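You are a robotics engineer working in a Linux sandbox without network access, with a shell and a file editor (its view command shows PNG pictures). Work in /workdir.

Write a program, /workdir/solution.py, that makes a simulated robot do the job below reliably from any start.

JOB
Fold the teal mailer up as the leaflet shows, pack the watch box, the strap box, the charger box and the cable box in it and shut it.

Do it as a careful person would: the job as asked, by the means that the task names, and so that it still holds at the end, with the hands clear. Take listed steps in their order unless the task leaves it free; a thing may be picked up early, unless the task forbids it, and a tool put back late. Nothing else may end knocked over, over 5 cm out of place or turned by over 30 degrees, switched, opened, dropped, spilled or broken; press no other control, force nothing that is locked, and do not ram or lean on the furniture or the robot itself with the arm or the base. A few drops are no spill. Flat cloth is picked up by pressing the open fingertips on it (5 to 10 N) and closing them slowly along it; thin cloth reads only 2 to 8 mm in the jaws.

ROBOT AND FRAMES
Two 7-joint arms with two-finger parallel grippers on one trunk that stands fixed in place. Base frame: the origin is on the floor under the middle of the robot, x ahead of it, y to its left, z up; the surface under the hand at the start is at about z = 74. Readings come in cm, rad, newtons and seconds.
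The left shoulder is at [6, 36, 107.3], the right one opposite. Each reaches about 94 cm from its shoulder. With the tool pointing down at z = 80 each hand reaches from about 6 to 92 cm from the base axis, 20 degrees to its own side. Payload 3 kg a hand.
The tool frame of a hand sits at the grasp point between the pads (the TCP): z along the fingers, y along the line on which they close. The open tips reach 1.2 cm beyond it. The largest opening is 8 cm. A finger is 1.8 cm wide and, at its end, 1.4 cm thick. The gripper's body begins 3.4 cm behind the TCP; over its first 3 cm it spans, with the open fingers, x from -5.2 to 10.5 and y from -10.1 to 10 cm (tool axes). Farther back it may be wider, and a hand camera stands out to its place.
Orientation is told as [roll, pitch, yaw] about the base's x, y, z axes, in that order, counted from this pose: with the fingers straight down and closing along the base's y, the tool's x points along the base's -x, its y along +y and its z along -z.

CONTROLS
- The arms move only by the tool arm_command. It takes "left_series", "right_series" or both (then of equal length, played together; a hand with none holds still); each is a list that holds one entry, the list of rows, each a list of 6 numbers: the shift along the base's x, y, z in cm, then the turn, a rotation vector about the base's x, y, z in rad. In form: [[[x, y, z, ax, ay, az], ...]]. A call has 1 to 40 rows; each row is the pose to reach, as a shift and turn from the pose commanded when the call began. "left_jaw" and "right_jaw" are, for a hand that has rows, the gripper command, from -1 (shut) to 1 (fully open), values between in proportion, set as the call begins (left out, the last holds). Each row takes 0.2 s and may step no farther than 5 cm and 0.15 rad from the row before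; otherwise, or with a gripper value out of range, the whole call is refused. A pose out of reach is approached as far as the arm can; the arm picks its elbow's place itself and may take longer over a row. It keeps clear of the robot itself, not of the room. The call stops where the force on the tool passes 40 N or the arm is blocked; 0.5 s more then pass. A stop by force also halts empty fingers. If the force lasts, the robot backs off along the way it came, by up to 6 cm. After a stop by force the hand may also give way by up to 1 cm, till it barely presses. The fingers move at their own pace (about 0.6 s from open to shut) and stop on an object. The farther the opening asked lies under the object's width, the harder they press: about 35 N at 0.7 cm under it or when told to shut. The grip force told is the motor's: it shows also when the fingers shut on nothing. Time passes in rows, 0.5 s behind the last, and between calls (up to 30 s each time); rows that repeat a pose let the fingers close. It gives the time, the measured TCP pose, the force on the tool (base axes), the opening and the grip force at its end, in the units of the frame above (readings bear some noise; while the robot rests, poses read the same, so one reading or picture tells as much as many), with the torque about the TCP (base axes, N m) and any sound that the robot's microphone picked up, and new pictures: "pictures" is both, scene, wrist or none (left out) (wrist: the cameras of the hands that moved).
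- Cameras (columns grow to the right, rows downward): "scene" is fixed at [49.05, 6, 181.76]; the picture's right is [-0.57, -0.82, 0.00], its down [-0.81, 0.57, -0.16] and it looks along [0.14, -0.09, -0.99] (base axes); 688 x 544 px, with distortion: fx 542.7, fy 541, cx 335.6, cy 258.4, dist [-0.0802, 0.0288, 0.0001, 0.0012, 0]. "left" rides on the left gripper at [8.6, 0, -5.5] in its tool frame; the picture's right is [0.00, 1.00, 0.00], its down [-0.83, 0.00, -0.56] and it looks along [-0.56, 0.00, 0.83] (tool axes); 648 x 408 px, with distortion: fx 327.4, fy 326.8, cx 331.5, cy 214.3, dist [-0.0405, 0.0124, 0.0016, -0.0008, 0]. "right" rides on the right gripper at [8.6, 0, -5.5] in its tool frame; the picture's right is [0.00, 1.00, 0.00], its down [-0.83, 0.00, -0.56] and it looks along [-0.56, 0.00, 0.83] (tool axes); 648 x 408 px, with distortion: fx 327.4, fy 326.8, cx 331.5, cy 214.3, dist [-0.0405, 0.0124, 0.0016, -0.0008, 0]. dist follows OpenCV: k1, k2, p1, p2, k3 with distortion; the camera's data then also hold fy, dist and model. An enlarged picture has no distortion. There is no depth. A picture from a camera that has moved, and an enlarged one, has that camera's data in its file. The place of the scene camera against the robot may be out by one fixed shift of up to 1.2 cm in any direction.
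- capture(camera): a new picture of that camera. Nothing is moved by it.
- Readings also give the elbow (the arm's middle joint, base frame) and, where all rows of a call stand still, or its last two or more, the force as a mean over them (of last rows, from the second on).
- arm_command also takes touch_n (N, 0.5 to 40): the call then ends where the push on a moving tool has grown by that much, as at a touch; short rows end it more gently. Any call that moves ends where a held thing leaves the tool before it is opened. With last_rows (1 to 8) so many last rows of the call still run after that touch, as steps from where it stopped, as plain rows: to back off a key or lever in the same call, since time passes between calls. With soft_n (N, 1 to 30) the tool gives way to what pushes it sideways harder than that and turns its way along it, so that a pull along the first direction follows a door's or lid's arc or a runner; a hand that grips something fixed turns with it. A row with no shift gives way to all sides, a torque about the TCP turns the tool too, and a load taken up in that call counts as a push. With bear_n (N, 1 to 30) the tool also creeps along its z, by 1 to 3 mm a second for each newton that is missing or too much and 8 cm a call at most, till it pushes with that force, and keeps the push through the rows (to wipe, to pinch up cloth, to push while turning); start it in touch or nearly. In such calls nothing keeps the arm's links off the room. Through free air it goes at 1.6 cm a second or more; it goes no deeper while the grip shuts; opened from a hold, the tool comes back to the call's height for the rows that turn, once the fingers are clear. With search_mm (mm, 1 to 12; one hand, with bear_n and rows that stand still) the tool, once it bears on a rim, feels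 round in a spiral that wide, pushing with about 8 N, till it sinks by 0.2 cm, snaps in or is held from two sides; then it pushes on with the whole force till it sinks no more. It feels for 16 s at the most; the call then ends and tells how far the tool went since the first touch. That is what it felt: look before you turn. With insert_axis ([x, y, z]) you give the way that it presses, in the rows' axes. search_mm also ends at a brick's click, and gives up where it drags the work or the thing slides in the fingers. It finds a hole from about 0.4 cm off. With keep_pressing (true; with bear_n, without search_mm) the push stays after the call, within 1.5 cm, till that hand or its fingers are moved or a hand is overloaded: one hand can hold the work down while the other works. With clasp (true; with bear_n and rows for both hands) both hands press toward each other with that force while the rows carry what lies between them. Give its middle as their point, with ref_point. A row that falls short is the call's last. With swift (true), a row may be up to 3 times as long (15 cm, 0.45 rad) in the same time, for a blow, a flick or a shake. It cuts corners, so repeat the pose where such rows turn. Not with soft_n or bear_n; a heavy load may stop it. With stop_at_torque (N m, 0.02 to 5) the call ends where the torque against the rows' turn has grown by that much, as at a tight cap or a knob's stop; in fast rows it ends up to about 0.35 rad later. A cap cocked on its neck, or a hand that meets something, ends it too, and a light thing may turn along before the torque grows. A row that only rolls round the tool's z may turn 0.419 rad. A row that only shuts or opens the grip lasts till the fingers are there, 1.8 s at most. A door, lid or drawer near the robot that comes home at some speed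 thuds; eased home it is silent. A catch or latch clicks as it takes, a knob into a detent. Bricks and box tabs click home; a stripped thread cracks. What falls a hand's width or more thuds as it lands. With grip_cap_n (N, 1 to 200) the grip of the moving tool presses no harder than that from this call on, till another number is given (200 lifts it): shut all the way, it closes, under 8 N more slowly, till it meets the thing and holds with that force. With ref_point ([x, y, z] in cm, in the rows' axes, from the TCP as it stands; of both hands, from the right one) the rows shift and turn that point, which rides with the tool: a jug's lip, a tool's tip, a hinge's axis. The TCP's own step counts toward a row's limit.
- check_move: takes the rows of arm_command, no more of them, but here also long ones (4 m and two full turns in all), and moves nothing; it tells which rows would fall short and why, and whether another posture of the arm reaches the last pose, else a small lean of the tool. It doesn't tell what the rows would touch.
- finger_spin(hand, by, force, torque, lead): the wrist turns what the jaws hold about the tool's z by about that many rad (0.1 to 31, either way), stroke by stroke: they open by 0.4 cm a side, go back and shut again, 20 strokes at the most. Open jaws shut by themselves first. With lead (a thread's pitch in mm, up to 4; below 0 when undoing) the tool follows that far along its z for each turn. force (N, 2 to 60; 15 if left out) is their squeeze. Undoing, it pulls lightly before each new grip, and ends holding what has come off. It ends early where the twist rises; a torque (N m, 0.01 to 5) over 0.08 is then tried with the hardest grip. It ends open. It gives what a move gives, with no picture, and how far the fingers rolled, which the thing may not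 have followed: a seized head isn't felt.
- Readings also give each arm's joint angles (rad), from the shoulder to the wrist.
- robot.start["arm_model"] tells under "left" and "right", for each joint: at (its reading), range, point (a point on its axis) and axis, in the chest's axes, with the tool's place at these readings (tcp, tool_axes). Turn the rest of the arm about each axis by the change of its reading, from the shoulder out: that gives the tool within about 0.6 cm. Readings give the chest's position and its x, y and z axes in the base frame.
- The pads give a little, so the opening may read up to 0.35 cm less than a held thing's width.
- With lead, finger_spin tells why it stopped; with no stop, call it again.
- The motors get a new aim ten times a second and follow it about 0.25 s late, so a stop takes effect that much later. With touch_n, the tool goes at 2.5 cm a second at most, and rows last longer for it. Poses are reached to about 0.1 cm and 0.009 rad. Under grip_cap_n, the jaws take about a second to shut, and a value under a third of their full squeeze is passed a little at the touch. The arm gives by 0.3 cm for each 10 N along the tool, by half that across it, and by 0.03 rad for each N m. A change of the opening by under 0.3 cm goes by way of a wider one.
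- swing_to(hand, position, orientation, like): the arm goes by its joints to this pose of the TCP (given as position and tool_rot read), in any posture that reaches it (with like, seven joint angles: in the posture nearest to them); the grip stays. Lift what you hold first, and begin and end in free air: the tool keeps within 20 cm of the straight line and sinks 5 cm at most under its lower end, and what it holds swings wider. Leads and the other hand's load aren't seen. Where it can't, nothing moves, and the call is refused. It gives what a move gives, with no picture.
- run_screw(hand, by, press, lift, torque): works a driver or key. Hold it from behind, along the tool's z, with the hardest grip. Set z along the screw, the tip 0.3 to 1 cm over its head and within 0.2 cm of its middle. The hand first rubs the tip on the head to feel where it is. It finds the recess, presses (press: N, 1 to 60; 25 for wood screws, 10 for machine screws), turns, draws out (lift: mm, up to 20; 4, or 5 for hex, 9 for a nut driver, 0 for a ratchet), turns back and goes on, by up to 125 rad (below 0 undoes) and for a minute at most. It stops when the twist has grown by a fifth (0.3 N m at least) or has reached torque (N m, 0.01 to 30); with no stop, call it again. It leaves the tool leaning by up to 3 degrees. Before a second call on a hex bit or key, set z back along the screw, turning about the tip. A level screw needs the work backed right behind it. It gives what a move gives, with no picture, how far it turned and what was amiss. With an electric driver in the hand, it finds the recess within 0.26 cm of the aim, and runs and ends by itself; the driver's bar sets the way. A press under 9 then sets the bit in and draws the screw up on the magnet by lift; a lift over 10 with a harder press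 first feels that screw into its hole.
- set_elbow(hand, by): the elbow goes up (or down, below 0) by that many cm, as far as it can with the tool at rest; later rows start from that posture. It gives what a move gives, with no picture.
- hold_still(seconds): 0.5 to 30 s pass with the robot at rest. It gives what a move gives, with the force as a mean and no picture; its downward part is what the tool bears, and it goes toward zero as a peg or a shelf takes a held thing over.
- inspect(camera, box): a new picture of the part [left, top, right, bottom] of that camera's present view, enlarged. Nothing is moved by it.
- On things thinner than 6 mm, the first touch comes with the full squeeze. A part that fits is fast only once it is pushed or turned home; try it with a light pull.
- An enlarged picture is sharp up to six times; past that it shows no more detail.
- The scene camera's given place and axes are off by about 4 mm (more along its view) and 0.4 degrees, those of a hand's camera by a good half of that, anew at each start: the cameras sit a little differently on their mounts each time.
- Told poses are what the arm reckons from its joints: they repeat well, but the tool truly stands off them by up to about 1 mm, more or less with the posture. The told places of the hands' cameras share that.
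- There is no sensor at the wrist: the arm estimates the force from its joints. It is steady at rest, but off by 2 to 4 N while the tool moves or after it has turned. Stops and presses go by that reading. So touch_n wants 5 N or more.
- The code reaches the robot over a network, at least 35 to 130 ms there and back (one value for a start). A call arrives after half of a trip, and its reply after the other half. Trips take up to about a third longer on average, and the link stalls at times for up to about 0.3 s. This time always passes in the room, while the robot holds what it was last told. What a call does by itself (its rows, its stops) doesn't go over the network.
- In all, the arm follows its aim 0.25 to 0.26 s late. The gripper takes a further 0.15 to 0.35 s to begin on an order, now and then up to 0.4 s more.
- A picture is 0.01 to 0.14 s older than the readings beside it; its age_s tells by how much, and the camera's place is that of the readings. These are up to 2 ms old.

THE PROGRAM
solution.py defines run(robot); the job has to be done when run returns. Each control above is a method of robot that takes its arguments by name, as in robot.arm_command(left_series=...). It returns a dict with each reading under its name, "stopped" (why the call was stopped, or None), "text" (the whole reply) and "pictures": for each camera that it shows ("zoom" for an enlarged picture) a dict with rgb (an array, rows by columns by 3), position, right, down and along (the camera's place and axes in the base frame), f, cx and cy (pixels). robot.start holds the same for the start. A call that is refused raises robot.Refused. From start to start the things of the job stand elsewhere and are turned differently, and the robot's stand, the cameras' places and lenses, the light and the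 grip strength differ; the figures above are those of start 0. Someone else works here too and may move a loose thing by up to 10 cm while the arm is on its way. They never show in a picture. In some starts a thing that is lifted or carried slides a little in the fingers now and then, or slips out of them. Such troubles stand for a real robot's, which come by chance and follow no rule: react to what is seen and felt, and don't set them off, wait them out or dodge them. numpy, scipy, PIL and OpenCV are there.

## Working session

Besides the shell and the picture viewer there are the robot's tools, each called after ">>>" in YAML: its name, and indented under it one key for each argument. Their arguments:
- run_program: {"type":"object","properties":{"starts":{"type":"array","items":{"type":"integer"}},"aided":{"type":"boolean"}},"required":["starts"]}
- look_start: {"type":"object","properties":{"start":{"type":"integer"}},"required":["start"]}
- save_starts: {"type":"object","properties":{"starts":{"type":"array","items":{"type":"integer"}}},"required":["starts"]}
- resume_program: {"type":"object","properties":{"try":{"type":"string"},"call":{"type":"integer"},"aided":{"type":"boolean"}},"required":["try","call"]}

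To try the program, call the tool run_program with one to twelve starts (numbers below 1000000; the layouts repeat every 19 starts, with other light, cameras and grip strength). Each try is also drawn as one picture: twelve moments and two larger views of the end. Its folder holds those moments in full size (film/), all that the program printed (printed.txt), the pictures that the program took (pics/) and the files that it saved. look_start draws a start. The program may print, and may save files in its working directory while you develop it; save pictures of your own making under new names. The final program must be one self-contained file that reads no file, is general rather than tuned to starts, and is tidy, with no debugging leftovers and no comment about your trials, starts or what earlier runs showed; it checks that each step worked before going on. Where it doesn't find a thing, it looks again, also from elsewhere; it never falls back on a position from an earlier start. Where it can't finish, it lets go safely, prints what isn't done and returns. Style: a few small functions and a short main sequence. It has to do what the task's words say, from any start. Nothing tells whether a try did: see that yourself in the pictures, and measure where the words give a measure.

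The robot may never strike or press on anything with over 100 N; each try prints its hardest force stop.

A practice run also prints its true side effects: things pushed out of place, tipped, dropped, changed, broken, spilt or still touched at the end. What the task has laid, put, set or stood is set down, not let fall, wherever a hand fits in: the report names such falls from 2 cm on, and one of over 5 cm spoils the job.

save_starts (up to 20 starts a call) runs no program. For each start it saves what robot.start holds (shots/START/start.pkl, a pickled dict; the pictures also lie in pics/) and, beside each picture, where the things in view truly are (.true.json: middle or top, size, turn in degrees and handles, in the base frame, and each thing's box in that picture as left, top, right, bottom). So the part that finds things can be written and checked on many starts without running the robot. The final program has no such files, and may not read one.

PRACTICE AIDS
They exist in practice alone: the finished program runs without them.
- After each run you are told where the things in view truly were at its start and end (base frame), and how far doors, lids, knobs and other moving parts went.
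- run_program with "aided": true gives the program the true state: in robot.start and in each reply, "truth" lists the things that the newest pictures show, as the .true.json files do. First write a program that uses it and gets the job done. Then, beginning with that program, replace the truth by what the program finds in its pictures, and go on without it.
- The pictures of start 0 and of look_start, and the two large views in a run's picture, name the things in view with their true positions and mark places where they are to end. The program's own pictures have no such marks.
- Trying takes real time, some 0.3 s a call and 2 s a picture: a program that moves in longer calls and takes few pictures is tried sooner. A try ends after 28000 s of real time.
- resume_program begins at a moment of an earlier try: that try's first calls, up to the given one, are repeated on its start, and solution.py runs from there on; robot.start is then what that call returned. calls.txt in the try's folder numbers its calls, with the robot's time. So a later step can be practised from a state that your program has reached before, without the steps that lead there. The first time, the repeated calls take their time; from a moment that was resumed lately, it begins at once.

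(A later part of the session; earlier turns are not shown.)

```bash
cd /workdir; cat dev/c1.py
```

```text
"""Folds a roll-end mailer, packs four small boxes in it and shuts it.

Lengths are in cm and angles in degrees. The mailer's frame lies on the table under the
middle of its base, with x toward the lid and y to the left.
"""
import re
from contextlib import suppress

import cv2
import numpy as np
from scipy import ndimage
from scipy.spatial.transform import Rotation as Rot

A = np.array
X, Y, Z = np.eye(3)
DOWN = np.diag([-1., 1., -1.])
SIDE = {'left': 1, 'right': -1}
OTHER = {'left': 'right', 'right': 'left'}
TABLE, TIP = 74., 1.22
HX, HY, WALL, CARD, MID = 5.65, 9.3, 5.8, .28, .14
BOXES = {'watch box': (10, 4.8, 1.8), 'strap box': (10, 2.8, 1.6),
         'charger box': (4.6, 4.6, 1.8), 'cable box': (3.4, 4.6, 1.6)}


class Trouble(Exception):
    """A step that did not go as planned."""


# ---------------------------------------------------------------- geometry

def sind(a):
    return np.sin(np.radians(a))


def cosd(a):
    return np.cos(np.radians(a))


def wrap(a, period=360):
    return (a + period / 2) % period - period / 2


def arc(a, b, n=6):
    return np.linspace(a, b, n)


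def turn(axis, angle):
    return cv2.Rodrigues(np.radians(angle) * A(axis, float) / (np.linalg.norm(axis) or 1))[0]


def hand(yaw=0, x=0, y=0):
    """The tool turned by yaw, its wrist then leaning by x and y degrees toward +x and +y."""
    return turn([-y, x, 0], np.hypot(x, y)) @ turn(Z, yaw) @ DOWN


class Frame:
    """A place and a turn on the table."""

    def __init__(self, x, y, yaw):
        self.values = A([x, y, yaw], float)
        self.origin, self.yaw, self.R = A([x, y, TABLE]), yaw, turn(Z, yaw)

    def point(self, p):
        return self.origin + A(p, float) @ self.R.T

    def local(self, p):
        return (p - self.origin) @ self.R

    def pose(self, p, R, tool_point=(0, 0, 0)):
        """The tool's pose that brings tool_point to p, with the tool's axes R."""
        return self.point(A(p, float) - R @ A(tool_point, float)), self.R @ R


def dotted(corners):
    """A closed outline as a row of points."""
    corners = A(corners, float)
    return np.vstack([np.linspace(a, b, int(np.linalg.norm(b - a) / .6) + 1, endpoint=False)
                      for a, b in zip(corners, np.roll(corners, -1, 0))])


def die_cut():
    """Each panel's parent, the way it leads from its crease, and its outline, which begins on the crease."""
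    def both(half):
        return half + [(x, -y) for x, y in half[::-1]]

    def across(half, s):
        return [(x, s * y) for y, x in both(half)]

    panels = {'base': (None, X, both([(-HX, HY), (HX, HY)])),
              'front': ('base', -X, both([(-HX, 9), (-11.45, 9), (-11.45, 1.1), (-10.5, .55)])),
              'back': ('base', X, both([(HX, 9), (11.45, 9)])),
              'lid': ('back', X, both([(11.45, 8.2), (22.35, 8.2)])),
              'flap': ('lid', X, both([(22.35, 7.73), (25.6, 7.73), (26.95, 7.1), (27.58, 5.7)]))}
    ear = [(5.95, 9), (11.25, 9), (11.05, 11.8), (9.65, 14.22), (5.95, 14.22)]
    wing = [(11.7, 8.2), (12.6, 10.1), (14.2, 11.8), (16.3, 13.08), (20.05, 13.08), (21.7, 8.2)]
    for h, s in SIDE.items():
        panels[h + ' front ear'] = 'front', s * Y, [(-x, s * y) for x, y in ear]
        panels[h + ' back ear'] = 'back', s * Y, [(x, s * y) for x, y in ear]
        panels[h + ' wing'] = 'lid', s * Y, [(x, s * y) for x, y in wing]
        panels[h + ' wall'] = 'base', s * Y, across([(HY, 5.78), (15.1, 5.78)], s)
        panels[h + ' rim'] = h + ' wall', s * Y, across([(15.1, 5.35), (15.8, 5.35)], s)
        panels[h + ' lining'] = h + ' rim', s * Y, across([(15.8, 5.35), (21.38, 5.08)], s)
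    return {name: (parent, np.cross(way, Z), dotted([(x, y, MID) for x, y in corners]))
            for name, (parent, way, corners) in panels.items()}


PANELS = die_cut()


def mailer_faces(folds, eye):
    """The outline of each panel, with its thickness, as the eye sees it."""
    tilt = turn(Y, folds.get('tilt', 0))
    moves, faces = {None: (tilt, HX * (X - tilt @ X))}, []
    for name, (parent, axis, rim) in PANELS.items():
        (R, t), S = moves[parent], turn(axis, folds.get(name, 0) + (name == 'back') * folds.get('tilt', 0))
        R, t = moves[name] = R @ S, t + R @ (rim[0] - S @ rim[0])
        face = rim @ R.T + t
        outward = np.cross(np.roll(face, -1, 0) - face, R[:, 2])
        outward *= np.sign(outward[0] @ (face[0] - face.mean(0)))
        hidden = -np.sign(((eye - face) * outward).sum(1, keepdims=True))
        faces.append(face + MID * R[:, 2] * np.sign((eye - face[0]) @ R[:, 2]) * hidden)
    return faces


def box_faces(size, floor=0):
    """The outlines of a box's top and sides."""
    top = A([(1, 1, 2), (1, -1, 2), (-1, -1, 2), (-1, 1, 2)]) * size / 2 + floor * Z
    foot = top - size[2] * Z
    return [dotted(top)] + [dotted([top[i - 1], top[i], foot[i], foot[i - 1]]) for i in range(4)]


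# ---------------------------------------------------------------- vision

SCALE, CORNER = 6, A([28., -66.])
GRID = np.stack([*(np.indices((84 * SCALE, 132 * SCALE)) / SCALE + CORNER[:, None, None]),
                 np.full((84 * SCALE, 132 * SCALE), TABLE)], -1)


def cell(points):
    """Row and column in the map of the table."""
    return (points[..., :2] - CORNER) * SCALE


def paint(outlines):
    mask = np.zeros(GRID.shape[:2], np.uint8)
    for points in outlines:
        cv2.fillPoly(mask, [np.int32(cell(points)[:, ::-1].clip(-2000, 2000) * 16)], 1, shift=4)
    return mask > 0


def morph(field, how, size):
    disc = cv2.getStructuringElement(cv2.MORPH_ELLIPSE, (int(size * SCALE) | 1,) * 2)
    return cv2.morphologyEx(np.uint8(field), how, disc).astype(field.dtype)


def blur(field, size):
    return cv2.GaussianBlur(np.float32(field), (0, 0), size)


def depth_in(mask):
    """How far each cell lies inside the mask."""
    return np.maximum(cv2.distanceTransform(np.uint8(mask), cv2.DIST_L2, 5) - .5, 0) / SCALE


def sample(field, points, outside=0):
    return ndimage.map_coordinates(field, cell(points).T, order=1, cval=outside)


def patches(mask, least, most):
    """The connected parts of the mask that have a fitting area."""
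    count, labels, stats, _ = cv2.connectedComponentsWithStats(np.uint8(mask))
    return [labels == i for i in range(1, count) if least < stats[i, cv2.CC_STAT_AREA] / SCALE ** 2 < most]


class View:
    """A hand camera's picture, laid out as a map of the table and sorted by colour against the wood."""

    def __init__(self, h, picture, fingertips, table):
        self.h, self.eye, self.picture, self.table = h, A(picture['position']), picture, table
        self.axes = A([picture['right'], picture['down'], picture['along']]).T
        column, row, ahead = self.pixels(GRID)
        height, width = picture['rgb'].shape[:2]
        last_row = min(height - 2, self.pixels(fingertips)[1] - 6)
        self.seen = ahead & (column > 1) & (column < width - 2) & (row > 1) & (row < last_row)
        rgb = cv2.remap(blur(picture['rgb'], .7), column, row, cv2.INTER_LINEAR)
        r, g, b = np.log(rgb + 4).transpose(2, 0, 1)
        shades = A([r - g, b - g, g])
        wood = self.seen & (r - g > .05) & (r - g < .4) & (b - g < -.15)
        wood &= g >= np.median(g[wood])
        self.red, self.blue, self.light = shades - np.median(shades[:, wood], 1)[:, None, None]
        self.masks = {}

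    def pixels(self, points):
        p, d = self.picture, (points - self.eye) @ self.axes
        x, y = (np.clip(d[..., i] / np.maximum(d[..., 2], 1), -2, 2) for i in (0, 1))
        k1, k2, p1, p2, k3 = p.get('dist', np.zeros(5))
        r2 = x * x + y * y
        gain = 1 + k1 * r2 + k2 * r2 ** 2 + k3 * r2 ** 3
        x, y = x * gain + 2 * p1 * x * y + p2 * (r2 + 2 * x * x), y * gain + p1 * (r2 + 2 * y * y) + 2 * p2 * x * y
        return np.float32(p['cx'] + p['f'] * x), np.float32(p['cy'] + p.get('fy', p['f']) * y), d[..., 2] > 1

    def shadow(self, points, values):
        """Where the points show on the map, given the errors of the camera's mount."""
        mount = A([values.get((self.h, i), 0) for i in range(6)])
        rays = ((points - self.eye) @ self.axes - mount[:3]) @ turn(mount[3:], np.linalg.norm(mount[3:])) @ self.axes.T
        return self.eye + rays * (TABLE - self.eye[2]) / np.minimum(rays[:, 2:], -1)

    def white(self, grey):
        """The grey cells that are as bright as the wood nearby, in the shade too, and stand out from any wide grey ground."""
        wood = (abs(self.red) < .14) & (self.blue < .12) & (self.blue > -.3) & self.seen & self.table
        shade = np.minimum(blur(wood * self.light, 3 * SCALE) / (blur(wood, 3 * SCALE) + .02), 0)
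        tone = np.uint8(grey * self.seen * np.clip(100 * (self.light + 1), 0, 255))
        ground = morph(np.where(self.seen, morph(tone, cv2.MORPH_CLOSE, 1.5), 255), cv2.MORPH_OPEN, 7)
        return (self.light - shade > -.07) & (tone > ground + 15.)

    def sort(self, name):
        """The cells that show the thing, and those that surely do not."""
        if name not in self.masks:
            red, blue, light = self.red, self.blue, self.light
            grey = (abs(red + .17) < .17) & (blue > .15)
            if name == 'mailer':
                thing = morph(morph((red < -.36) & (blue < .6) & self.seen, cv2.MORPH_OPEN, .5), cv2.MORPH_CLOSE, .8)
                unsure = morph(grey & ~thing, cv2.MORPH_OPEN, .5)
            else:
                black = morph(grey & (light < -.9) | (abs(red) < .2) & (light < -1.7), cv2.MORPH_DILATE, 1) & (light < -.85)
                thing = self.white(grey) if name == 'charger box' else {
                    'watch box': black, 'strap box': (red > .08) & (red - .4 * blue > .27), 'cable box': (red < -.3) & (blue > .48)}[name]
                thing = morph(morph(thing & self.seen & self.table, cv2.MORPH_OPEN, .5), cv2.MORPH_CLOSE, 1.5)
                thing, unsure = ndimage.binary_fill_holes(thing), black | ~self.table
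            self.masks[name] = thing, self.seen & ~thing & ~unsure
        return self.masks[name]


def outlines(view, name, values):
    """The thing's faces as the view would show them."""
    M = Frame(values['x'], values['y'], values['yaw'])
    faces = mailer_faces(values, M.local(view.eye)) if name == 'mailer' else box_faces(BOXES[name], values['floor'])
    if name == 'charger box':  # only its top is white; in the shade its sides look like the wood
        faces = faces[:1]
    return np.split(view.shadow(M.point(np.vstack(faces)), values), np.cumsum([len(f) for f in faces])[:-1])


def agreement(views, name, values):
    """The area in which the thing would lie on its colour, less that in which it would not."""
    pairs = [(paint(outlines(v, name, values)), *v.sort(name)) for v in views]
    return sum((model & thing).sum() - (model & rest).sum() for model, thing, rest in pairs) / SCALE ** 2


def fit(views, name, values, free):
    """Fits the values named in free (each with its spread) to the thing's edges.

    Returns all values and the share of the edges in view that miss the picture's.
    """
    fields = [depth_in(v.sort(name)[1]) - depth_in(v.sort(name)[0]) for v in views]
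    start, spread = A([values.get(k, 0.) for k in free]), A(list(free.values()))

    def moved(steps):
        return {**values, **dict(zip(free, start + steps * spread))}

    def misses(steps):
        return np.concatenate([sample(field, np.vstack(outlines(v, name, moved(steps)))[rim]) for v, field, rim in zip(views, fields, rims)])

    steps, unit = np.zeros(len(free)), np.eye(len(free))
    for tolerance in (1.5, .7, .3, .15):
        rims = []
        for v in views:
            faces = outlines(v, name, moved(steps))
            inside = depth_in(morph(paint(faces), cv2.MORPH_CLOSE, .8 if name == 'mailer' else 0))
            rims.append(sample(inside + ~v.seen, np.vstack(faces), 1) < .2)
        for _ in range(3):
            off = misses(steps)
            slopes = A([misses(steps + d) - off for d in .01 * unit]) / .01
            weighted = slopes / (1 + (off / tolerance) ** 2)
            change = np.linalg.solve(weighted @ slopes.T + .25 * unit, weighted @ off + .25 * steps)
            steps -= change / max(1, abs(change).max())
    off = abs(misses(steps))
    return moved(steps), (off > .45).sum() / (off > 0).sum() if (off > 0).sum() > 15 else 1


def search(views, name, values):
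    """The thing's likeliest place and turn among the patches of its colour, or None. Whole patches count for more."""
    area = 1000 if name == 'mailer' else BOXES[name][0] * BOXES[name][1]
    guesses = [(0, None)]
    for v in views:
        thing, rest = v.sort(name)
        for patch in patches(thing, .15 * area if name == 'mailer' else .25 * area, 2.2 * area):
            if rest[morph(patch, cv2.MORPH_DILATE, 4) & ~patch & v.seen].mean() > .4:
                x, y, _ = GRID[patch].mean(0)
                weight = 1 if name == 'mailer' or v.seen[morph(patch, cv2.MORPH_DILATE, .5)].all() else .5
                for yaw in range(0, 360 if name == 'mailer' else 180, 10):
                    guess = {**values, 'x': x, 'y': y, 'yaw': yaw}
                    dx, dy, _ = GRID[paint(outlines(v, name, guess))].mean(0) - [x, y, 0]
                    guess.update(x=x - dx, y=y - dy)
                    guesses.append((weight * agreement(views, name, guess), guess))
    return max(guesses, key=lambda pair: pair[0])[1]


def table_end(view, axis, low, high, band):
    """Where, between low and high along the axis, the brightness of the table's wood ends."""
    across = GRID[..., 1 - axis]
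    wood = view.seen & (view.red > -.12) & (view.red < .3) & (view.blue < .15) & (across > band[0]) & (across < band[1])
    tone = np.ma.median(np.ma.array(view.light - 3 * view.red, mask=~wood), 1 - axis)
    places = CORNER[axis] + np.arange(len(tone)) / SCALE
    jump = (tone[6:] - tone[:-6]).filled(0) * (1, -1)[axis]
    return places[3:-3][np.argmax(jump * (places[3:-3] > low) * (places[3:-3] < high))]
```

```bash
cd /workdir; cat dev/c2.py; cat dev/dbg.py; cat mk.sh dev/mkres.py dev/shuts.py lg.sh
```

```text
# ---------------------------------------------------------------- motion

def shoulder(h):
    return A([6, 36 * SIDE[h]])


def up(pose, d):
    return pose[0] + d * Z, pose[1]


def away(pose, d):
    return pose[0] - d * pose[1][:, 2], pose[1]


def split(R, h):
    """The arguments of hand() that give R, with the yaw inside the wrist's range."""
    wrist = -R[:, 2]
    x, y = np.degrees(np.arccos(np.clip(wrist[2], -1, 1))) * wrist[:2] / max(np.hypot(*wrist[:2]), 1e-9)
    flat = DOWN @ hand(0, x, y).T @ R @ DOWN
    return A([wrap(np.degrees(np.arctan2(flat[1, 0], flat[0, 0])) + 70 * SIDE[h]) - 70 * SIDE[h], x, y])


def between(a, b):
    """The shift and the turn from pose a to pose b."""
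    return np.r_[b[0] - a[0], Rot.from_matrix(b[1] @ a[1].T).as_rotvec()]


def eased(paths, step):
    """Poses along each hand's path, in time with each other, that begin and end gently."""
    legs = {h: A([between(a, b) for a, b in zip(path, path[1:])]) for h, path in paths.items()}
    sizes = [np.maximum(np.linalg.norm(d[:, :3], axis=1), np.linalg.norm(d[:, 3:], axis=1) * max(step, 1) / .13) for d in legs.values()]
    ends = np.r_[0, np.cumsum(np.max(sizes, 0) + 1e-6)]
    pace = np.zeros(0)
    while pace.sum() < ends[-1]:
        count = np.arange(1, len(pace) + 2)
        pace = np.minimum(step, np.minimum(count, .5 * count[::-1] ** 1.5))
    marks = np.interp(np.cumsum(pace) / pace.sum() * ends[-1], ends, np.arange(len(ends)))
    marks = [(i, u - i) for u in marks for i in [min(int(u), len(ends) - 2)]]
    return {h: [(path[i][0] + f * legs[h][i, :3], Rot.from_rotvec(f * legs[h][i, 3:]).as_matrix() @ path[i][1]) for i, f in marks]
            for h, path in paths.items()}


class Rig:
    """The two arms and grippers."""

    def __init__(self, robot):
        self.robot, self.last, self.busy, self.clicks = robot, robot.start, 'left', 0
        self.aim = {h: self.pose(h) for h in SIDE}

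    def pose(self, h):
        return A(self.last[h + '_position'], float), Rot.from_euler('xyz', self.last[h + '_tool_rot']).as_matrix() @ DOWN

    def height(self, h):
        return self.last[h + '_position'][2] - TABLE

    def width(self, h):
        return self.last[h + '_width']

    def go(self, paths, step=4., hold=0, jaws=None, **options):
        """Moves the hands along their paths, by step cm a row at most, and stays for hold rows more."""
        paths = {h: [self.aim[h]] + (path if isinstance(path, list) else [path]) for h, path in paths.items()}
        options.update({h + '_jaw': float(np.clip(width / 4 - 1, -1, 1)) for h, width in (jaws or {}).items()})
        rows = {h: poses + poses[-1:] * hold for h, poses in eased(paths, step).items()}
        self.busy = list(rows)[-1]
        for i in range(0, max(map(len, rows.values())), 40):
            series = {h + '_series': [[between(self.aim[h], pose).tolist() for pose in rows[h][i:i + 40]]] for h in rows}
            try:
                self.last = self.robot.arm_command(**series, **options)
            except self.robot.Refused as refusal:
                raise Trouble(f'a move was refused ({refusal})')
            stopped, short = self.last['stopped'], 'short by' in self.last['text']
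            self.clicks += str(self.last.get('heard')).count('click')
            for h in rows:
                self.aim[h] = self.pose(h) if stopped or short or 'bear_n' in options else rows[h][i:i + 40][-1]
            if stopped and 'left the tool' in stopped:  # card that springs off a finger ends a call too
                row = i + int(re.search(r'\d+|$', stopped)[0] or 40)
                if row < len(rows[self.busy]):
                    self.go({h: poses[row:] for h, poses in rows.items()}, step, hold, **options)
                return
            if stopped:
                raise Trouble(f'a move was stopped ({stopped})')
        if short and max(np.linalg.norm(self.aim[h][0] - rows[h][-1][0]) for h in rows) > .6:
            raise Trouble('a place was out of reach')

    def move(self, h, path, step=4., hold=0, jaw=None, **options):
        self.go({h: path}, step, hold, None if jaw is None else {h: jaw}, **options)

    def route(self, h, goal, top):
        """A path to the goal that crosses the table top cm over it."""
        a, b = (np.r_[p[:2], TABLE + top, split(R, h)] for p, R in (self.aim[h], goal))
        return [(v[:3], hand(*v[3:])) for v in arc(a, b, 7)] + [goal]

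    def travel(self, goals, top=25, jaw=None):
        self.go({h: self.route(h, goal, top) for h, goal in goals.items()}, jaws=None if jaw is None else dict.fromkeys(goals, jaw))

    def wait(self, seconds):
        self.last = self.robot.hold_still(seconds=seconds)

    def let_go(self):
        """Draws the hands up out of the work: first the one that moved last, while the other still holds."""
        for h in [self.busy, OTHER[self.busy]] * 2:
            with suppress(Trouble):
                if self.height(h) < 22:
                    if self.width(h) > .1 and abs(self.last[h + '_gripper_force']) > 5:
                        self.move(h, up(self.aim[h], .25), hold=2, jaw=self.width(h) + 2.7)
                    free = away(up(self.aim[h], 1.5), 4.5)
                    out = free[0][:2] - shoulder(h)
                    high = np.r_[shoulder(h) + out * min(1, 74 / np.linalg.norm(out)), TABLE + 27]
                    self.move(h, [up(self.aim[h], 1.5), free, (high, free[1])], step=3)
                    self.aim[h] = self.pose(h)

    def retire(self, goals, top):
        """Takes the open hands to places in free air, in another go if they do not get there."""
        for _ in range(3):
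            with suppress(Trouble):
                return self.travel(goals, top, jaw=8)
            self.let_go()

    def straighten(self, h):
        """Brings the elbow, which wanders inward as the hand turns, back behind its shoulder."""
        if np.abs(A(self.last[h + '_joint angles'])[[0, 2]]).max() > .5:
            with suppress(self.robot.Refused):
                self.last = self.robot.swing_to(hand=h, position=self.aim[h][0].tolist(), orientation=[0, 0, 0], like=[0, -.5, 0, 2.3, 0, 1.4, 0])
                self.aim[h] = self.pose(h)


# ---------------------------------------------------------------- what is where

def frame(values):
    return Frame(values['x'], values['y'], values['yaw'])


class Scene:
    """What the hand cameras have shown of the table, the mailer and the boxes."""

    def __init__(self, rig):
        self.rig, self.mailer, self.views = rig, {}, []
        self.mount = {(h, i): 0 for h in SIDE for i in range(6)}
        self.edge, self.left_end = CORNER[0], -CORNER[1]

    def view(self, h):
        place, R = self.rig.pose(h)
        return View(h, self.rig.robot.capture(camera=h)['pictures'][h], place + R @ [.9, 0, TIP], self.table(0))

    def survey(self, x=43, y=24):
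        """Looks at the whole table from its front."""
        goals = {h: (A([x, y * s, TABLE + 46]), hand()) for h, s in SIDE.items()}
        goals = {h: goal for h, goal in goals.items() if np.abs(between(self.rig.aim[h], goal)).max() > .2}
        if goals:
            self.rig.retire(goals, top=35)
        for h in SIDE:
            self.rig.straighten(h)
        self.views = [self.view(h) for h in SIDE]

    def side_views(self):
        M = Frame(np.clip(self.mailer['x'], 50, 60), np.clip(self.mailer['y'], -6, 6), 0)
        self.rig.retire({h: M.pose([8, 18 * s, 35], hand(-90 * s)) for h, s in SIDE.items()}, top=30)
        return [self.view(h) for h in SIDE]

    def find_table(self):
        """The table's front edge and left end."""
        self.survey()
        self.edge = np.mean([table_end(v, 0, 39, 56, (-30, 34)) for v in self.views])
        self.left_end = table_end(self.views[0], 1, 30, 62, (self.edge + 2, self.edge + 30))

    def table(self, margin):
        return (GRID[..., 0] > self.edge + margin) & (GRID[..., 1] < self.left_end - margin)

    def bare_table(self):
        wood = [v.seen & (abs(v.red) < .14) & (abs(v.blue) < .2) & (v.light > -.7) for v in self.views]
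        return morph(wood[0] | wood[1], cv2.MORPH_CLOSE, 1) & self.table(1) & (GRID[..., 0] < self.edge + 40)

    def match(self, views, folds):
        """The mailer's values that fit the views best, with the folds named as they are expected or else as they show."""
        free, fits = {'x': 3, 'y': 3, 'yaw': 8, **dict.fromkeys(folds, 10)}, []
        if not folds and len(views) > 2:  # seen from all sides, the flat blank shows how the cameras sit on their mounts
            free.update(dict.fromkeys(self.mount, .15))
        expected = {**self.mailer, **self.mount, **folds}
        for start in (lambda: self.mailer and expected, lambda: search(views, 'mailer', expected),
                      lambda: search(views, 'mailer', {**self.mailer, **self.mount})):
            values = start()
            if values:
                values = fit(views, 'mailer', values, free)[0]
                for name in folds:
                    trials = [{**values, name: a} for a in [values[name], *range(-10 if folds[name] >= 0 else -100, 121, 10)]]
                    values = max(trials, key=lambda t: agreement(views, 'mailer', t) - .06 * abs(t[name] - values[name]))
                fits.append(fit(views, 'mailer', values, free))
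                if fits[-1][1] < .12:
                    break
        return min(fits, key=lambda f: f[1], default=(None, 1))

    def find_mailer(self, folds=None, sides=False):
        """Measures the mailer's place and the folds named, from the front and, if asked, from its sides too."""
        for x, y in ((43, 24), (40, 20), (47, 28)):
            views = self.side_views() if sides else []
            self.survey(x, y)
            values, misfit = self.match(self.views + views, folds or {})
            if misfit < .35:
                self.mailer, self.mount = values, {k: values[k] for k in self.mount}
                return
        raise Trouble('the mailer was not found')

    def box_in(self, views, name, floor=0):
        """The box's frame as the views show it, or None."""
        guess = search(views, name, {**self.mount, 'floor': floor})
        if guess:
            values = fit(views, name, guess, {'x': 2, 'y': 2, 'yaw': 15})[0]
            if agreement(views, name, values) > .5 * BOXES[name][0] * BOXES[name][1]:
                return frame(values)

    def find_box(self, name, floor=0):
        for x, y in ((40, 32), (50, 20), (48, 36), (43, 24)):
            box = self.box_in(self.views, name, floor)
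            if box:
                return box
            self.survey(x, y)
        raise Trouble(f'the {name} was not found')


# ================= dev-only logging
import pickle, sys, time, re
SHORT = {'left':'L','right':'R','inner':'in','outer':'out','wall':'','front':'f','back':'b','ear':'E','lid':'lid','wing':'W','top':'top','tuck':'tuck','flap':''}
class DBG: f = None; n = 0; ang = {}; things = {}; k = 0; mark = ''
def LOG(*a):
    if DBG.f is None: DBG.f = open('log.txt', 'w')
    print(*a, file=DBG.f, flush=True)
def _truth(r):
    t = ''
    for x in r.get('truth') or []:
        if 'now' in x:
            k = ''.join(SHORT.get(w, w) for w in x['name'].split()[2:])
            if abs(x['now'] - DBG.ang.get(k, 0)) > 1.5: t += f"{k}={x['now']:.0f} "; DBG.ang[k] = x['now']
            DBG.things[k] = x['now']
        elif x['name'] == 'teal mailer' or x['name'] in BOXES:
            c = A([*x['centre'], (x['yaw'] or 0) + 90 * (x['name'] in ('teal mailer', 'cable box')), x.get('tilt') or 0]); n = x['name'].split()[0]
            o = DBG.ang.get(n)
            if o is None or np.abs(c - o)[:3].max() > .25 or abs(wrap(c[3] - o[3])) > 1.5 or abs(c[4] - o[4]) > 2:
                t += f"{n}=({c[0]:.1f},{c[1]:.1f},z{c[2]-TABLE:.1f},{wrap(c[3]):.0f}" + (f",tilt{c[4]:.0f}" if c[4] else '') + ') '; DBG.ang[n] = c
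            DBG.things[n] = c
    return t
class Spy:
    def __init__(s, robot): s.r = robot; s.start = robot.start; s.Refused = robot.Refused; s.ref = Frame(0, 0, 0); LOG('start', _truth(robot.start))
    def __getattr__(s, name):
        def call(**kw):
            DBG.n += 1
            fr = sys._getframe(1)
            while fr.f_code.co_name in ('go', 'move', 'travel', 'retire', 'wait', 'view', '<listcomp>'): fr = fr.f_back
            try: r = getattr(s.r, name)(**kw)
            except s.Refused as e: LOG(f'#{DBG.n} {fr.f_code.co_name}:{fr.f_lineno} REFUSED', str(e)[:200]); raise
            tr = _truth(r); c = DBG.things.get('teal'); M = Frame(c[0], c[1], c[3]) if c is not None else frame(DBG.scene.mailer) if DBG.scene.mailer else Frame(0, 0, 0)
            t = f"#{DBG.n} {fr.f_code.co_name}:{fr.f_lineno} t={r.get('time', 0):.0f}"
            for h in SIDE:
                if h + '_series' in kw and (r[h + '_position'][2] < 100 or 'short by' in r['text']):
                    t += f" {h[0].upper()} p={np.round(M.local(A(r[h+'_position'])), 2).tolist()} F={np.round(A(r[h+'_force']) @ M.R).astype(int).tolist()}".replace(', ', ',') + (f" w={r[h+'_width']}" if r[h+'_width'] > .02 else '')
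            if fr.f_code.co_name in ('hold_down', 'take_front') or name == 'swing_to': t += ' e=' + ','.join(f"{r[h + '_elbow'][1]:.0f}" for h in SIDE)
            if r.get('stopped'): t += ' STOP:' + str(r['stopped'])[:90]
            if r.get('heard'): t += ' HEARD:' + str(r['heard'])
            m = re.findall(r'short by ([\d.]+) cm and ([\d.]+) rad', r['text'])
            if m: t += f' SHORT{max(m)} ' + [l for l in r['text'].split('\n') if 'short by' in l][0][:300] + str([r[h + '_elbow'] for h in SIDE])
            if name != 'capture' or tr: LOG(t, '||', tr)
            return r
        return call
def _save(tag, views, extra):
    DBG.k += 1
    pickle.dump(dict(tag=tag, views=[(v.h, {k: (cv2.imencode('.png', x)[1] if k == 'rgb' else x) for k, x in v.picture.items()}, v.tips) for v in views], truth=dict(DBG.things), **extra), open(f'look{DBG.k:02d}.pkl', 'wb'))
    return DBG.k
_view_init = View.__init__
def _vi(self, h, picture, tips, table): _view_init(self, h, picture, tips, table); self.tips = tips
View.__init__ = _vi
_scene_init = Scene.__init__
def _si(self, rig): _scene_init(self, rig); DBG.scene = self
Scene.__init__ = _si
def _err(v, n, period=360):
    c = DBG.things.get(n)
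    return f"({v[0]:.1f},{v[1]:.1f},{wrap(v[2]):.1f})" + ('' if c is None else f" err=({v[0]-c[0]:.2f},{v[1]-c[1]:.2f},{wrap(v[2]-c[3], period):.1f})")
_match = Scene.match
def _m(self, views, folds):
    t0 = time.process_time(); k = _save('mailer', views, dict(mailer=dict(self.mailer), mount=dict(self.mount), folds=folds, edge=getattr(self, 'edge', None), left_end=getattr(self, 'left_end', None), n=DBG.n))
    v, m = _match(self, views, folds)
    LOG(f'@@ look{k} #{DBG.n}', v and _err(frame(v).values, 'teal'), v and ' '.join(f'{k}={v[k]:.0f}' for k in folds), f'miss={m:.2f} {time.process_time()-t0:.1f}s')
    pickle.dump((v, dict(self.mount), getattr(self, 'edge', None), getattr(self, 'left_end', None)), open(f'state{DBG.n:03d}.pkl', 'wb'))
    return v, m
Scene.match = _m
_ft = Scene.find_table
def _f(self): _ft(self); LOG(f'@@ table edge={self.edge:.1f} left={self.left_end:.1f}')
Scene.find_table = _f
_bi = Scene.box_in
def _b(self, views, name, floor=0):
    b = _bi(self, views, name, floor); k = _save(name, views, dict(mount=dict(self.mount))) if len(views) == 1 else ''
    s = f"{name} " + (_err(b.values, name.split()[0], 90 if name == 'charger box' else 180) if b else 'NONE')
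    if len(views) == 1 or sys._getframe(2).f_code.co_name == 'in_mailer' or not b or DBG.k < 2: LOG(f'@@ box{k}', s)
    return b
Scene.box_in = _b
_print = print
def print(*a, **k):
    if 'file' not in k: LOG('@@ PRINT', *a)
    _print(*a, **k)
_run = run
def run(robot):
    t0 = time.time()
    try: (resume if 'resume' in globals() else _run)(Spy(robot))
    finally: LOG(f'@@ END real {time.time()-t0:.0f}s', {k: (round(v) if np.isscalar(v) else np.round(v, 1).tolist()) for k, v in DBG.things.items()})

def restore(robot, run, n):
    """dev: scene state as saved by an earlier run"""
    rig = Rig(robot); scene = Scene(rig)
    scene.mailer, scene.mount, scene.edge, scene.left_end = run
    DBG.n = n
    return rig, scene
cd /workdir; cat dev/c1.py dev/c2.py dev/c3.py > final.py
if [ "$1" = final ]; then cp final.py solution.py; else cat final.py dev/dbg.py $1 > solution.py; fi; python3 -m py_compile solution.py
"""usage: mkres.py RUN N 'python lines'  -> builds solution.py resuming from stateN of RUN"""
import pickle,sys,os
sys.path.insert(0,'/workdir')
run,n=sys.argv[1],int(sys.argv[2]); st=pickle.load(open(f'/workdir/runs/{run}/state{n:03d}.pkl','rb'))
f=lambda d:{k:round(float(v),3) for k,v in d.items()}
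body=''.join('    '+l+'\n' for l in sys.argv[3].split('\n'))
open('/workdir/dev/res.py','w').write(f"\ndef resume(robot):\n    rig, scene = restore(robot, ({f(st[0])}, {f(st[1])}, {float(st[2])}, {float(st[3])}), {n})\n{body}")
os.system('sh /workdir/mk.sh dev/res.py')
"""per run: flap/lid angles through the first shut_lid"""
import re,glob,sys
for f in sorted(sum((glob.glob(f'/workdir/runs/{g}/log.txt') for g in sys.argv[1:]),[])):
    a={}; s=f.split('/')[-2][4:]+' '; n=0; err=''
    for l in open(f):
        a.update(re.findall(r'\b(tuck|lid|b|f)=(-?\d+)',l) if l[0]=='#' else [])
        if l.startswith('@@ look') and not n: err=(re.findall(r'err=\S+',l) or [''])[0]
        m=re.match(r'#\d+ shut_lid:\d+ t=\d+ R p=\[(.*?),.*?,(.*?)\] F=(\S+)',l)
        if m and n<5: n+=1; s+=f"[L{a.get('lid')} T{a.get('tuck')} b{a.get('b')}"+(f" {m[3]}" if n in (2,3) else '')+('!' if 'STOP' in l else '')+'] '
    if n: print(s,err,f"end L{a.get('lid')} T{a.get('tuck')} f{a.get('f')}")
# usage: lg.sh RUNGLOB(exact, quote any *) [grep pattern] [width]
for d in $(ls -d /workdir/runs/$1); do echo $d; grep -sE "${2:-.}" $d/log.txt | grep -vE '^#[0-9]+ (survey|side_views|let_go|straighten):[0-9]+ t=[0-9]+ (e=[-0-9,]+ )?\|\| $' | cut -c1-${3:-200}; done
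```

```bash
cd /workdir; python3 dev/shuts.py '06[15]_*'; ls runs/065_start216/state*; sh lg.sh 065_start216 'shut_lid|bear_down|@@' 260 2>/dev/null | tail -70
```

```text
start196 [L-54 T60 b84] [L52 T110 b84 [2,-4,9]] [L71 T110 b84 [1,-2,8]] [L70 T101 b84] [L93 T86 b84]  err=(0.15,0.07,-0.0) end L93 T86 f90
start201 [L-55 T60 b84] [L50 T116 b84 [-3,-2,1]] [L69 T112 b84 [-1,-3,3]] [L66 T104 b84] [L91 T88 b84]  err=(0.07,-0.15,0.3) end L91 T88 f90
start202 [L-56 T60 b85] [L51 T109 b85 [2,0,6]] [L71 T106 b85 [4,0,3]] [L69 T102 b85] [L93 T86 b85]  err=(-0.07,-0.22,-0.5) end L93 T86 f90
start203 [L-54 T60 b84] [L50 T112 b84 [-3,1,1]] [L68 T112 b84 [-4,-3,3]] [L68 T102 b84] [L92 T87 b84]  err=(-0.03,-0.12,-0.6) end L92 T87 f90
start205 [L-55 T60 b86] [L51 T109 b86 [-1,-1,3]] [L70 T109 b86 [0,-1,0]] [L68 T104 b86] [L91 T88 b86]  err=(0.05,0.04,-0.8) end L91 T88 f90
start206 [L-55 T60 b85] [L52 T110 b85 [0,3,0]] [L71 T108 b85 [2,1,-1]] [L71 T101 b85] [L94 T86 b85]  err=(0.15,0.12,0.4) end L94 T86 f90
start207 [L-55 T60 b84] [L51 T111 b84 [1,-1,3]] [L71 T111 b84 [1,-2,-2]] [L67 T103 b84] [L92 T88 b84]  err=(0.25,0.05,0.1) end L92 T88 f90
start208 [L-57 T60 b86] [L50 T111 b86 [0,2,3]] [L69 T110 b86 [2,2,3]] [L69 T103 b86] [L92 T88 b86]  err=(-0.07,-0.06,0.0) end L92 T88 f90
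start209 [L-55 T60 b85] [L50 T109 b85 [-1,-1,5]] [L70 T108 b85 [2,-1,2]] [L70 T102 b85] [L92 T87 b85]  err=(-0.05,-0.07,0.0) end L92 T87 f90
start210 [L-54 T59 b84] [L53 T105 b84 [-1,1,8]] [L73 T103 b84 [1,0,4]] [L73 T100 b84] [L94 T85 b84]  err=(0.01,-0.18,0.3) end L94 T85 f90
start211 [L-55 T60 b85] [L50 T110 b85 [0,1,7]] [L70 T110 b85 [-2,4,4]] [L67 T104 b85] [L91 T88 b85]  err=(0.24,-0.13,-0.1) end L91 T88 f90
start212 [L-54 T60 b84] [L51 T107 b84 [1,0,2]] [L72 T105 b84 [1,1,0]] [L72 T100 b84] [L94 T85 b84]  err=(0.05,-0.00,-0.1) end L94 T85 f90
start213 [L-56 T60 b86] [L51 T112 b86 [0,4,4]] [L51 T112 b86 [-1,2,2]!] [L49 T112 b86!] [L69 T112 b86]  err=(0.12,-0.20,0.1) end L91 T88 f90
start214 [L-54 T59 b84] [L53 T110 b84 [-2,2,5]] [L66 T115 b84 [2,-2,2]] [L66 T104 b84] [L91 T88 b84]  err=(0.03,-0.01,0.3) end L91 T88 f90
start216 [L-56 T60 b85] [L50 T113 b85 [-1,2,2]] [L70 T112 b85 [-2,4,1]] [L65 T64 b85] [L87 T33 b85]  err=(0.23,-0.08,-0.4) end L51 T48 f90
start217 [L-54 T59 b84] [L51 T109 b84 [1,0,4]] [L72 T107 b84 [3,-2,2]] [L72 T101 b84] [L93 T86 b84]  err=(0.08,-0.05,0.3) end L93 T86 f90
start218 [L-54 T59 b84] [L52 T108 b84 [-1,1,4]] [L70 T108 b84 [-1,1,1]] [L68 T103 b84] [L92 T87 b84]  err=(0.07,-0.24,-0.1) end L92 T87 f90
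start219 [L-55 T60 b84] [L51 T109 b84 [0,-5,6]] [L71 T109 b84 [2,-5,4]] [L67 T104 b84] [L91 T88 b84]  err=(0.03,-0.07,-0.2) end L91 T88 f90
start222 [L-54 T59 b84] [L53 T107 b84 [-4,1,5]] [L71 T107 b84 [-2,1,2]] [L68 T104 b84] [L91 T88 b84]  err=(-0.06,-0.08,-0.4) end L91 T88 f90
start223 [L-55 T60 b85] [L52 T105 b85 [-5,0,6]] [L71 T105 b85 [-1,1,1]] [L71 T100 b85] [L94 T85 b85]  err=(-0.12,-0.14,-0.1) end L94 T85 f90
runs/065_start216/state005.pkl
runs/065_start216/state019.pkl
runs/065_start216/state028.pkl
runs/065_start216/state038.pkl
runs/065_start216/state044.pkl
runs/065_start216/state061.pkl
runs/065_start216/state080.pkl
runs/065_start216/state099.pkl
runs/065_start216/state123.pkl
runs/065_start216/state146.pkl
runs/065_start216/state190.pkl
runs/065_start216/state220.pkl
runs/065_start216/state239.pkl
runs/065_start216/state258.pkl
runs/065_start216/state280.pkl
runs/065_start216/state295.pkl
runs/065_start216/state310.pkl
runs/065_start216/state316.pkl
runs/065_start216/state331.pkl
runs/065_start216/state346.pkl
runs/065_start216/state365.pkl
runs/065_start216/state385.pkl
runs/065_start216/state404.pkl
runs/065_start216/state424.pkl
@@ look11 #146 (58.3,0.1,-0.2) err=(0.09,0.06,-0.2) left front ear=88 left back ear=81 front=84 back=74 miss=0.04 1.3s
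@@ look12 #190 (58.5,0.1,-0.1) err=(0.15,-0.04,-0.1) left wall=91 left rim=84 left lining=95 front=93 back=83 miss=0.05 1.6s
@@ look13 #220 (58.7,0.1,-0.3) err=(0.16,-0.00,-0.3) right wall=92 right rim=84 right lining=95 front=93 back=83 miss=0.03 1.5s
@@ look14 #239 (58.6,0.1,0.1) err=(-0.09,-0.02,0.1) right wing=101 lid=9 miss=0.16 5.3s
@@ look15 #258 (58.7,0.1,-0.2) err=(0.07,-0.03,-0.2) left wing=99 lid=7 miss=0.19 5.4s
@@ look16 #280 (58.8,0.1,-0.5) err=(0.11,-0.01,-0.5) lid=-51 flap=62 miss=0.04 0.9s
@@ box17 watch box (71.5,37.9,163.2) err=(0.15,0.34,-3.8)
@@ look18 #295 (58.9,0.0,-0.4) err=(0.19,-0.05,-0.4)  miss=0.07 0.3s
@@ box watch box (60.1,0.1,93.4) err=(0.12,0.00,1.4)
@@ box19 strap box (61.8,29.6,104.0) err=(0.11,0.05,-1.0)
@@ look20 #310 (58.9,0.0,-0.5) err=(0.18,-0.06,-0.5)  miss=0.06 0.3s
@@ box strap box (60.2,-0.1,90.6) err=(0.12,-0.08,0.6)
@@ look21 #316 (59.2,0.0,-0.3) err=(0.24,-0.08,-0.3)  miss=0.07 0.3s
@@ box strap box (62.6,-0.2,88.4) err=(0.40,-0.06,1.4)
@@ box22 charger box (54.3,-35.4,80.7) err=(0.05,-0.12,-0.3)
@@ look23 #331 (59.2,0.0,-0.3) err=(0.24,-0.07,-0.3)  miss=0.07 0.3s
@@ box charger box (57.5,2.9,0.0) err=(0.37,0.00,1.0)
@@ box24 cable box (62.5,-31.6,0.4) err=(-0.10,-0.07,0.4)
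@@ look25 #346 (59.2,0.0,-0.4) err=(0.23,-0.08,-0.4)  miss=0.08 0.3s
@@ box cable box (57.9,-2.8,0.2) err=(0.67,0.07,1.2)
#347 shut_lid:1017 t=834 L p=[0.38,13.95,10.21] F=[1,-3,4] w=5.99 || 
#348 shut_lid:1018 t=836 L p=[0.36,9.92,8.38] F=[2,-3,2] w=5.99 || 
#349 bear_down:734 t=837 L p=[0.36,9.96,7.43] F=[2,-3,3] w=5.99 || 
#350 bear_down:735 t=839 L p=[0.36,9.88,7.33] F=[-1,-3,16] w=6.02 || 
#351 shut_lid:1020 t=844 R p=[20.39,-0.19,18.16] F=[-1,4,-2] w=4.4 || 
#352 shut_lid:1021 t=848 R p=[-0.83,-0.1,11.82] F=[-1,2,2] w=4.48 || tuck=113 lid=50 
#353 shut_lid:1022 t=849 R p=[-2.75,-0.12,8.96] F=[-2,4,1] w=4.48 || tuck=112 lid=70 
#354 shut_lid:1023 t=851 R p=[-6.27,0.0,10.71] F=[0,3,-1] w=7.99 || tuck=64 lid=65 
#355 shut_lid:1024 t=852 R p=[-6.85,-0.07,7.48] F=[-8,-1,21] w=7.88 || tuck=33 lid=87 
#356 shut_lid:1025 t=858 || teal=(59.1,0.1,z0.1,0) tuck=30 
#357 shut_lid:1026 t=860 R p=[-7.02,-0.09,14.5] F=[-1,3,-3] w=7.99 || tuck=48 lid=49 b=91 
@@ look26 #365 (59.1,0.1,-0.4) err=(0.02,0.01,-0.4) lid=49 flap=47 back=92 front=95 miss=0.01 1.2s
#366 shut_lid:1017 t=884 L p=[0.1,13.95,10.33] F=[2,-5,2] w=5.99 || 
#367 shut_lid:1018 t=886 L p=[0.08,9.96,8.54] F=[2,-4,3] w=5.99 || 
#368 bear_down:734 t=887 L p=[0.11,9.92,7.57] F=[1,-5,3] w=5.99 || 
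#369 bear_down:735 t=889 L p=[0.12,9.89,7.32] F=[-1,-5,17] w=6.02 || 
#370 shut_lid:1020 t=894 R p=[20.17,-0.11,18.07] F=[-1,4,-2] w=4.37 || 
#371 shut_lid:1021 t=898 R p=[-0.99,0.09,11.7] F=[-3,2,-1] w=4.4 || lid=65 
#372 shut_lid:1022 t=899 R p=[-2.93,0.08,8.88] F=[0,2,-2] w=4.37 || lid=86 
#373 shut_lid:1023 t=901 R p=[-6.42,0.04,10.6] F=[-1,4,-1] w=7.99 || tuck=53 lid=66 
#374 shut_lid:1024 t=903 R p=[-7.07,0.14,7.43] F=[-7,0,19] w=7.91 || tuck=37 lid=87 
#375 shut_lid:1025 t=908 || tuck=33 
#376 shut_lid:1026 t=911 R p=[-7.09,0.09,14.51] F=[-2,4,-3] w=7.99 || tuck=48 lid=50 
@@ look27 #385 (59.1,0.1,-0.3) err=(0.04,0.02,-0.3) lid=50 flap=46 back=92 front=95 miss=0.01 1.2s
#386 shut_lid:1017 t=936 L p=[0.09,14.01,10.27] F=[1,-4,2] w=5.99 || 
#387 shut_lid:1018 t=937 L p=[0.15,10.02,8.48] F=[0,-4,3] w=5.99 || 
#388 bear_down:734 t=938 L p=[0.17,10.05,7.5] F=[0,-3,2] w=5.99 || 
#389 bear_down:735 t=940 L p=[0.18,9.96,7.32] F=[0,-2,14] w=6.02 || 
#390 shut_lid:1020 t=945 R p=[20.17,-0.09,18.21] F=[-2,3,-2] w=4.37 || 
#391 shut_lid:1021 t=949 R p=[-0.97,0.05,11.75] F=[-1,2,-1] w=4.37 || lid=65 
#392 shut_lid:1022 t=951 R p=[-2.89,-0.01,8.88] F=[-3,4,-1] w=4.4 || lid=86 
#393 shut_lid:1023 t=953 R p=[-6.4,0.09,10.66] F=[-1,1,-3] w=7.99 || tuck=53 lid=66 
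#394 shut_lid:1024 t=955 R p=[-7.02,0.09,7.41] F=[-10,-2,19] w=7.91 || tuck=37 lid=87 
#395 shut_lid:1025 t=960 || tuck=32 
#396 shut_lid:1026 t=963 R p=[-7.12,0.05,14.49] F=[-2,2,-3] w=7.99 || tuck=48 lid=51 
@@ look28 #404 (59.2,0.1,-0.4) err=(0.05,0.02,-0.4) lid=50 flap=47 back=92 front=95 miss=0.01 1.2s
#405 shut_lid:1017 t=987 L p=[0.23,13.91,10.32] F=[2,-3,3] w=5.99 || 
#406 shut_lid:1018 t=989 L p=[0.13,9.9,8.56] F=[1,-3,3] w=5.99 || 
#407 bear_down:734 t=990 L p=[0.2,9.98,7.53] F=[1,-4,3] w=5.99 || 
#408 bear_down:735 t=992 L p=[0.22,9.95,7.35] F=[2,-3,16] w=6.02 || 
#409 shut_lid:1020 t=997 R p=[20.09,-0.04,18.19] F=[-2,3,-1] w=4.4 || 
#410 shut_lid:1021 t=1001 R p=[-0.97,0.07,11.79] F=[-1,3,0] w=4.4 || lid=64 
#411 shut_lid:1022 t=1002 R p=[-2.97,0.11,8.94] F=[-3,3,0] w=4.4 || lid=85 
#412 shut_lid:1023 t=1004 R p=[-6.46,0.12,10.63] F=[-1,3,-1] w=7.99 || tuck=53 lid=66 
#413 shut_lid:1024 t=1006 R p=[-7.12,0.21,7.44] F=[-9,-2,18] w=7.91 || tuck=39 lid=87 
#414 shut_lid:1025 t=1011 || tuck=34 
#415 shut_lid:1026 t=1013 R p=[-7.1,0.16,14.58] F=[-2,3,-3] w=7.99 || tuck=48 lid=51 
@@ look29 #424 (59.2,0.1,-0.4) err=(0.06,0.04,-0.4) lid=50 flap=47 back=92 front=96 miss=0.01 1.4s
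@@ PRINT Stopped, as shut_lid did not work. Not done: shutting the mailer.
@@ END real 2017s {'teal': [59.1, 0.1, 74.1, 0.0, 0.0], 'watch': [62.2, 0.0, 75.2, -90.0, 0.0], 'strap': [62.2, -0.1, 76.9, -93.0, 0.0], 'charger': [57.2, 3.0, 75.2, 179.0, 0.0], 'cable': [57.3, -2.8, 75.1, 179.0, 0.0], 'Rin': 90, 'Rtop': 89, 'Lin': 91, 'Ltop'
```

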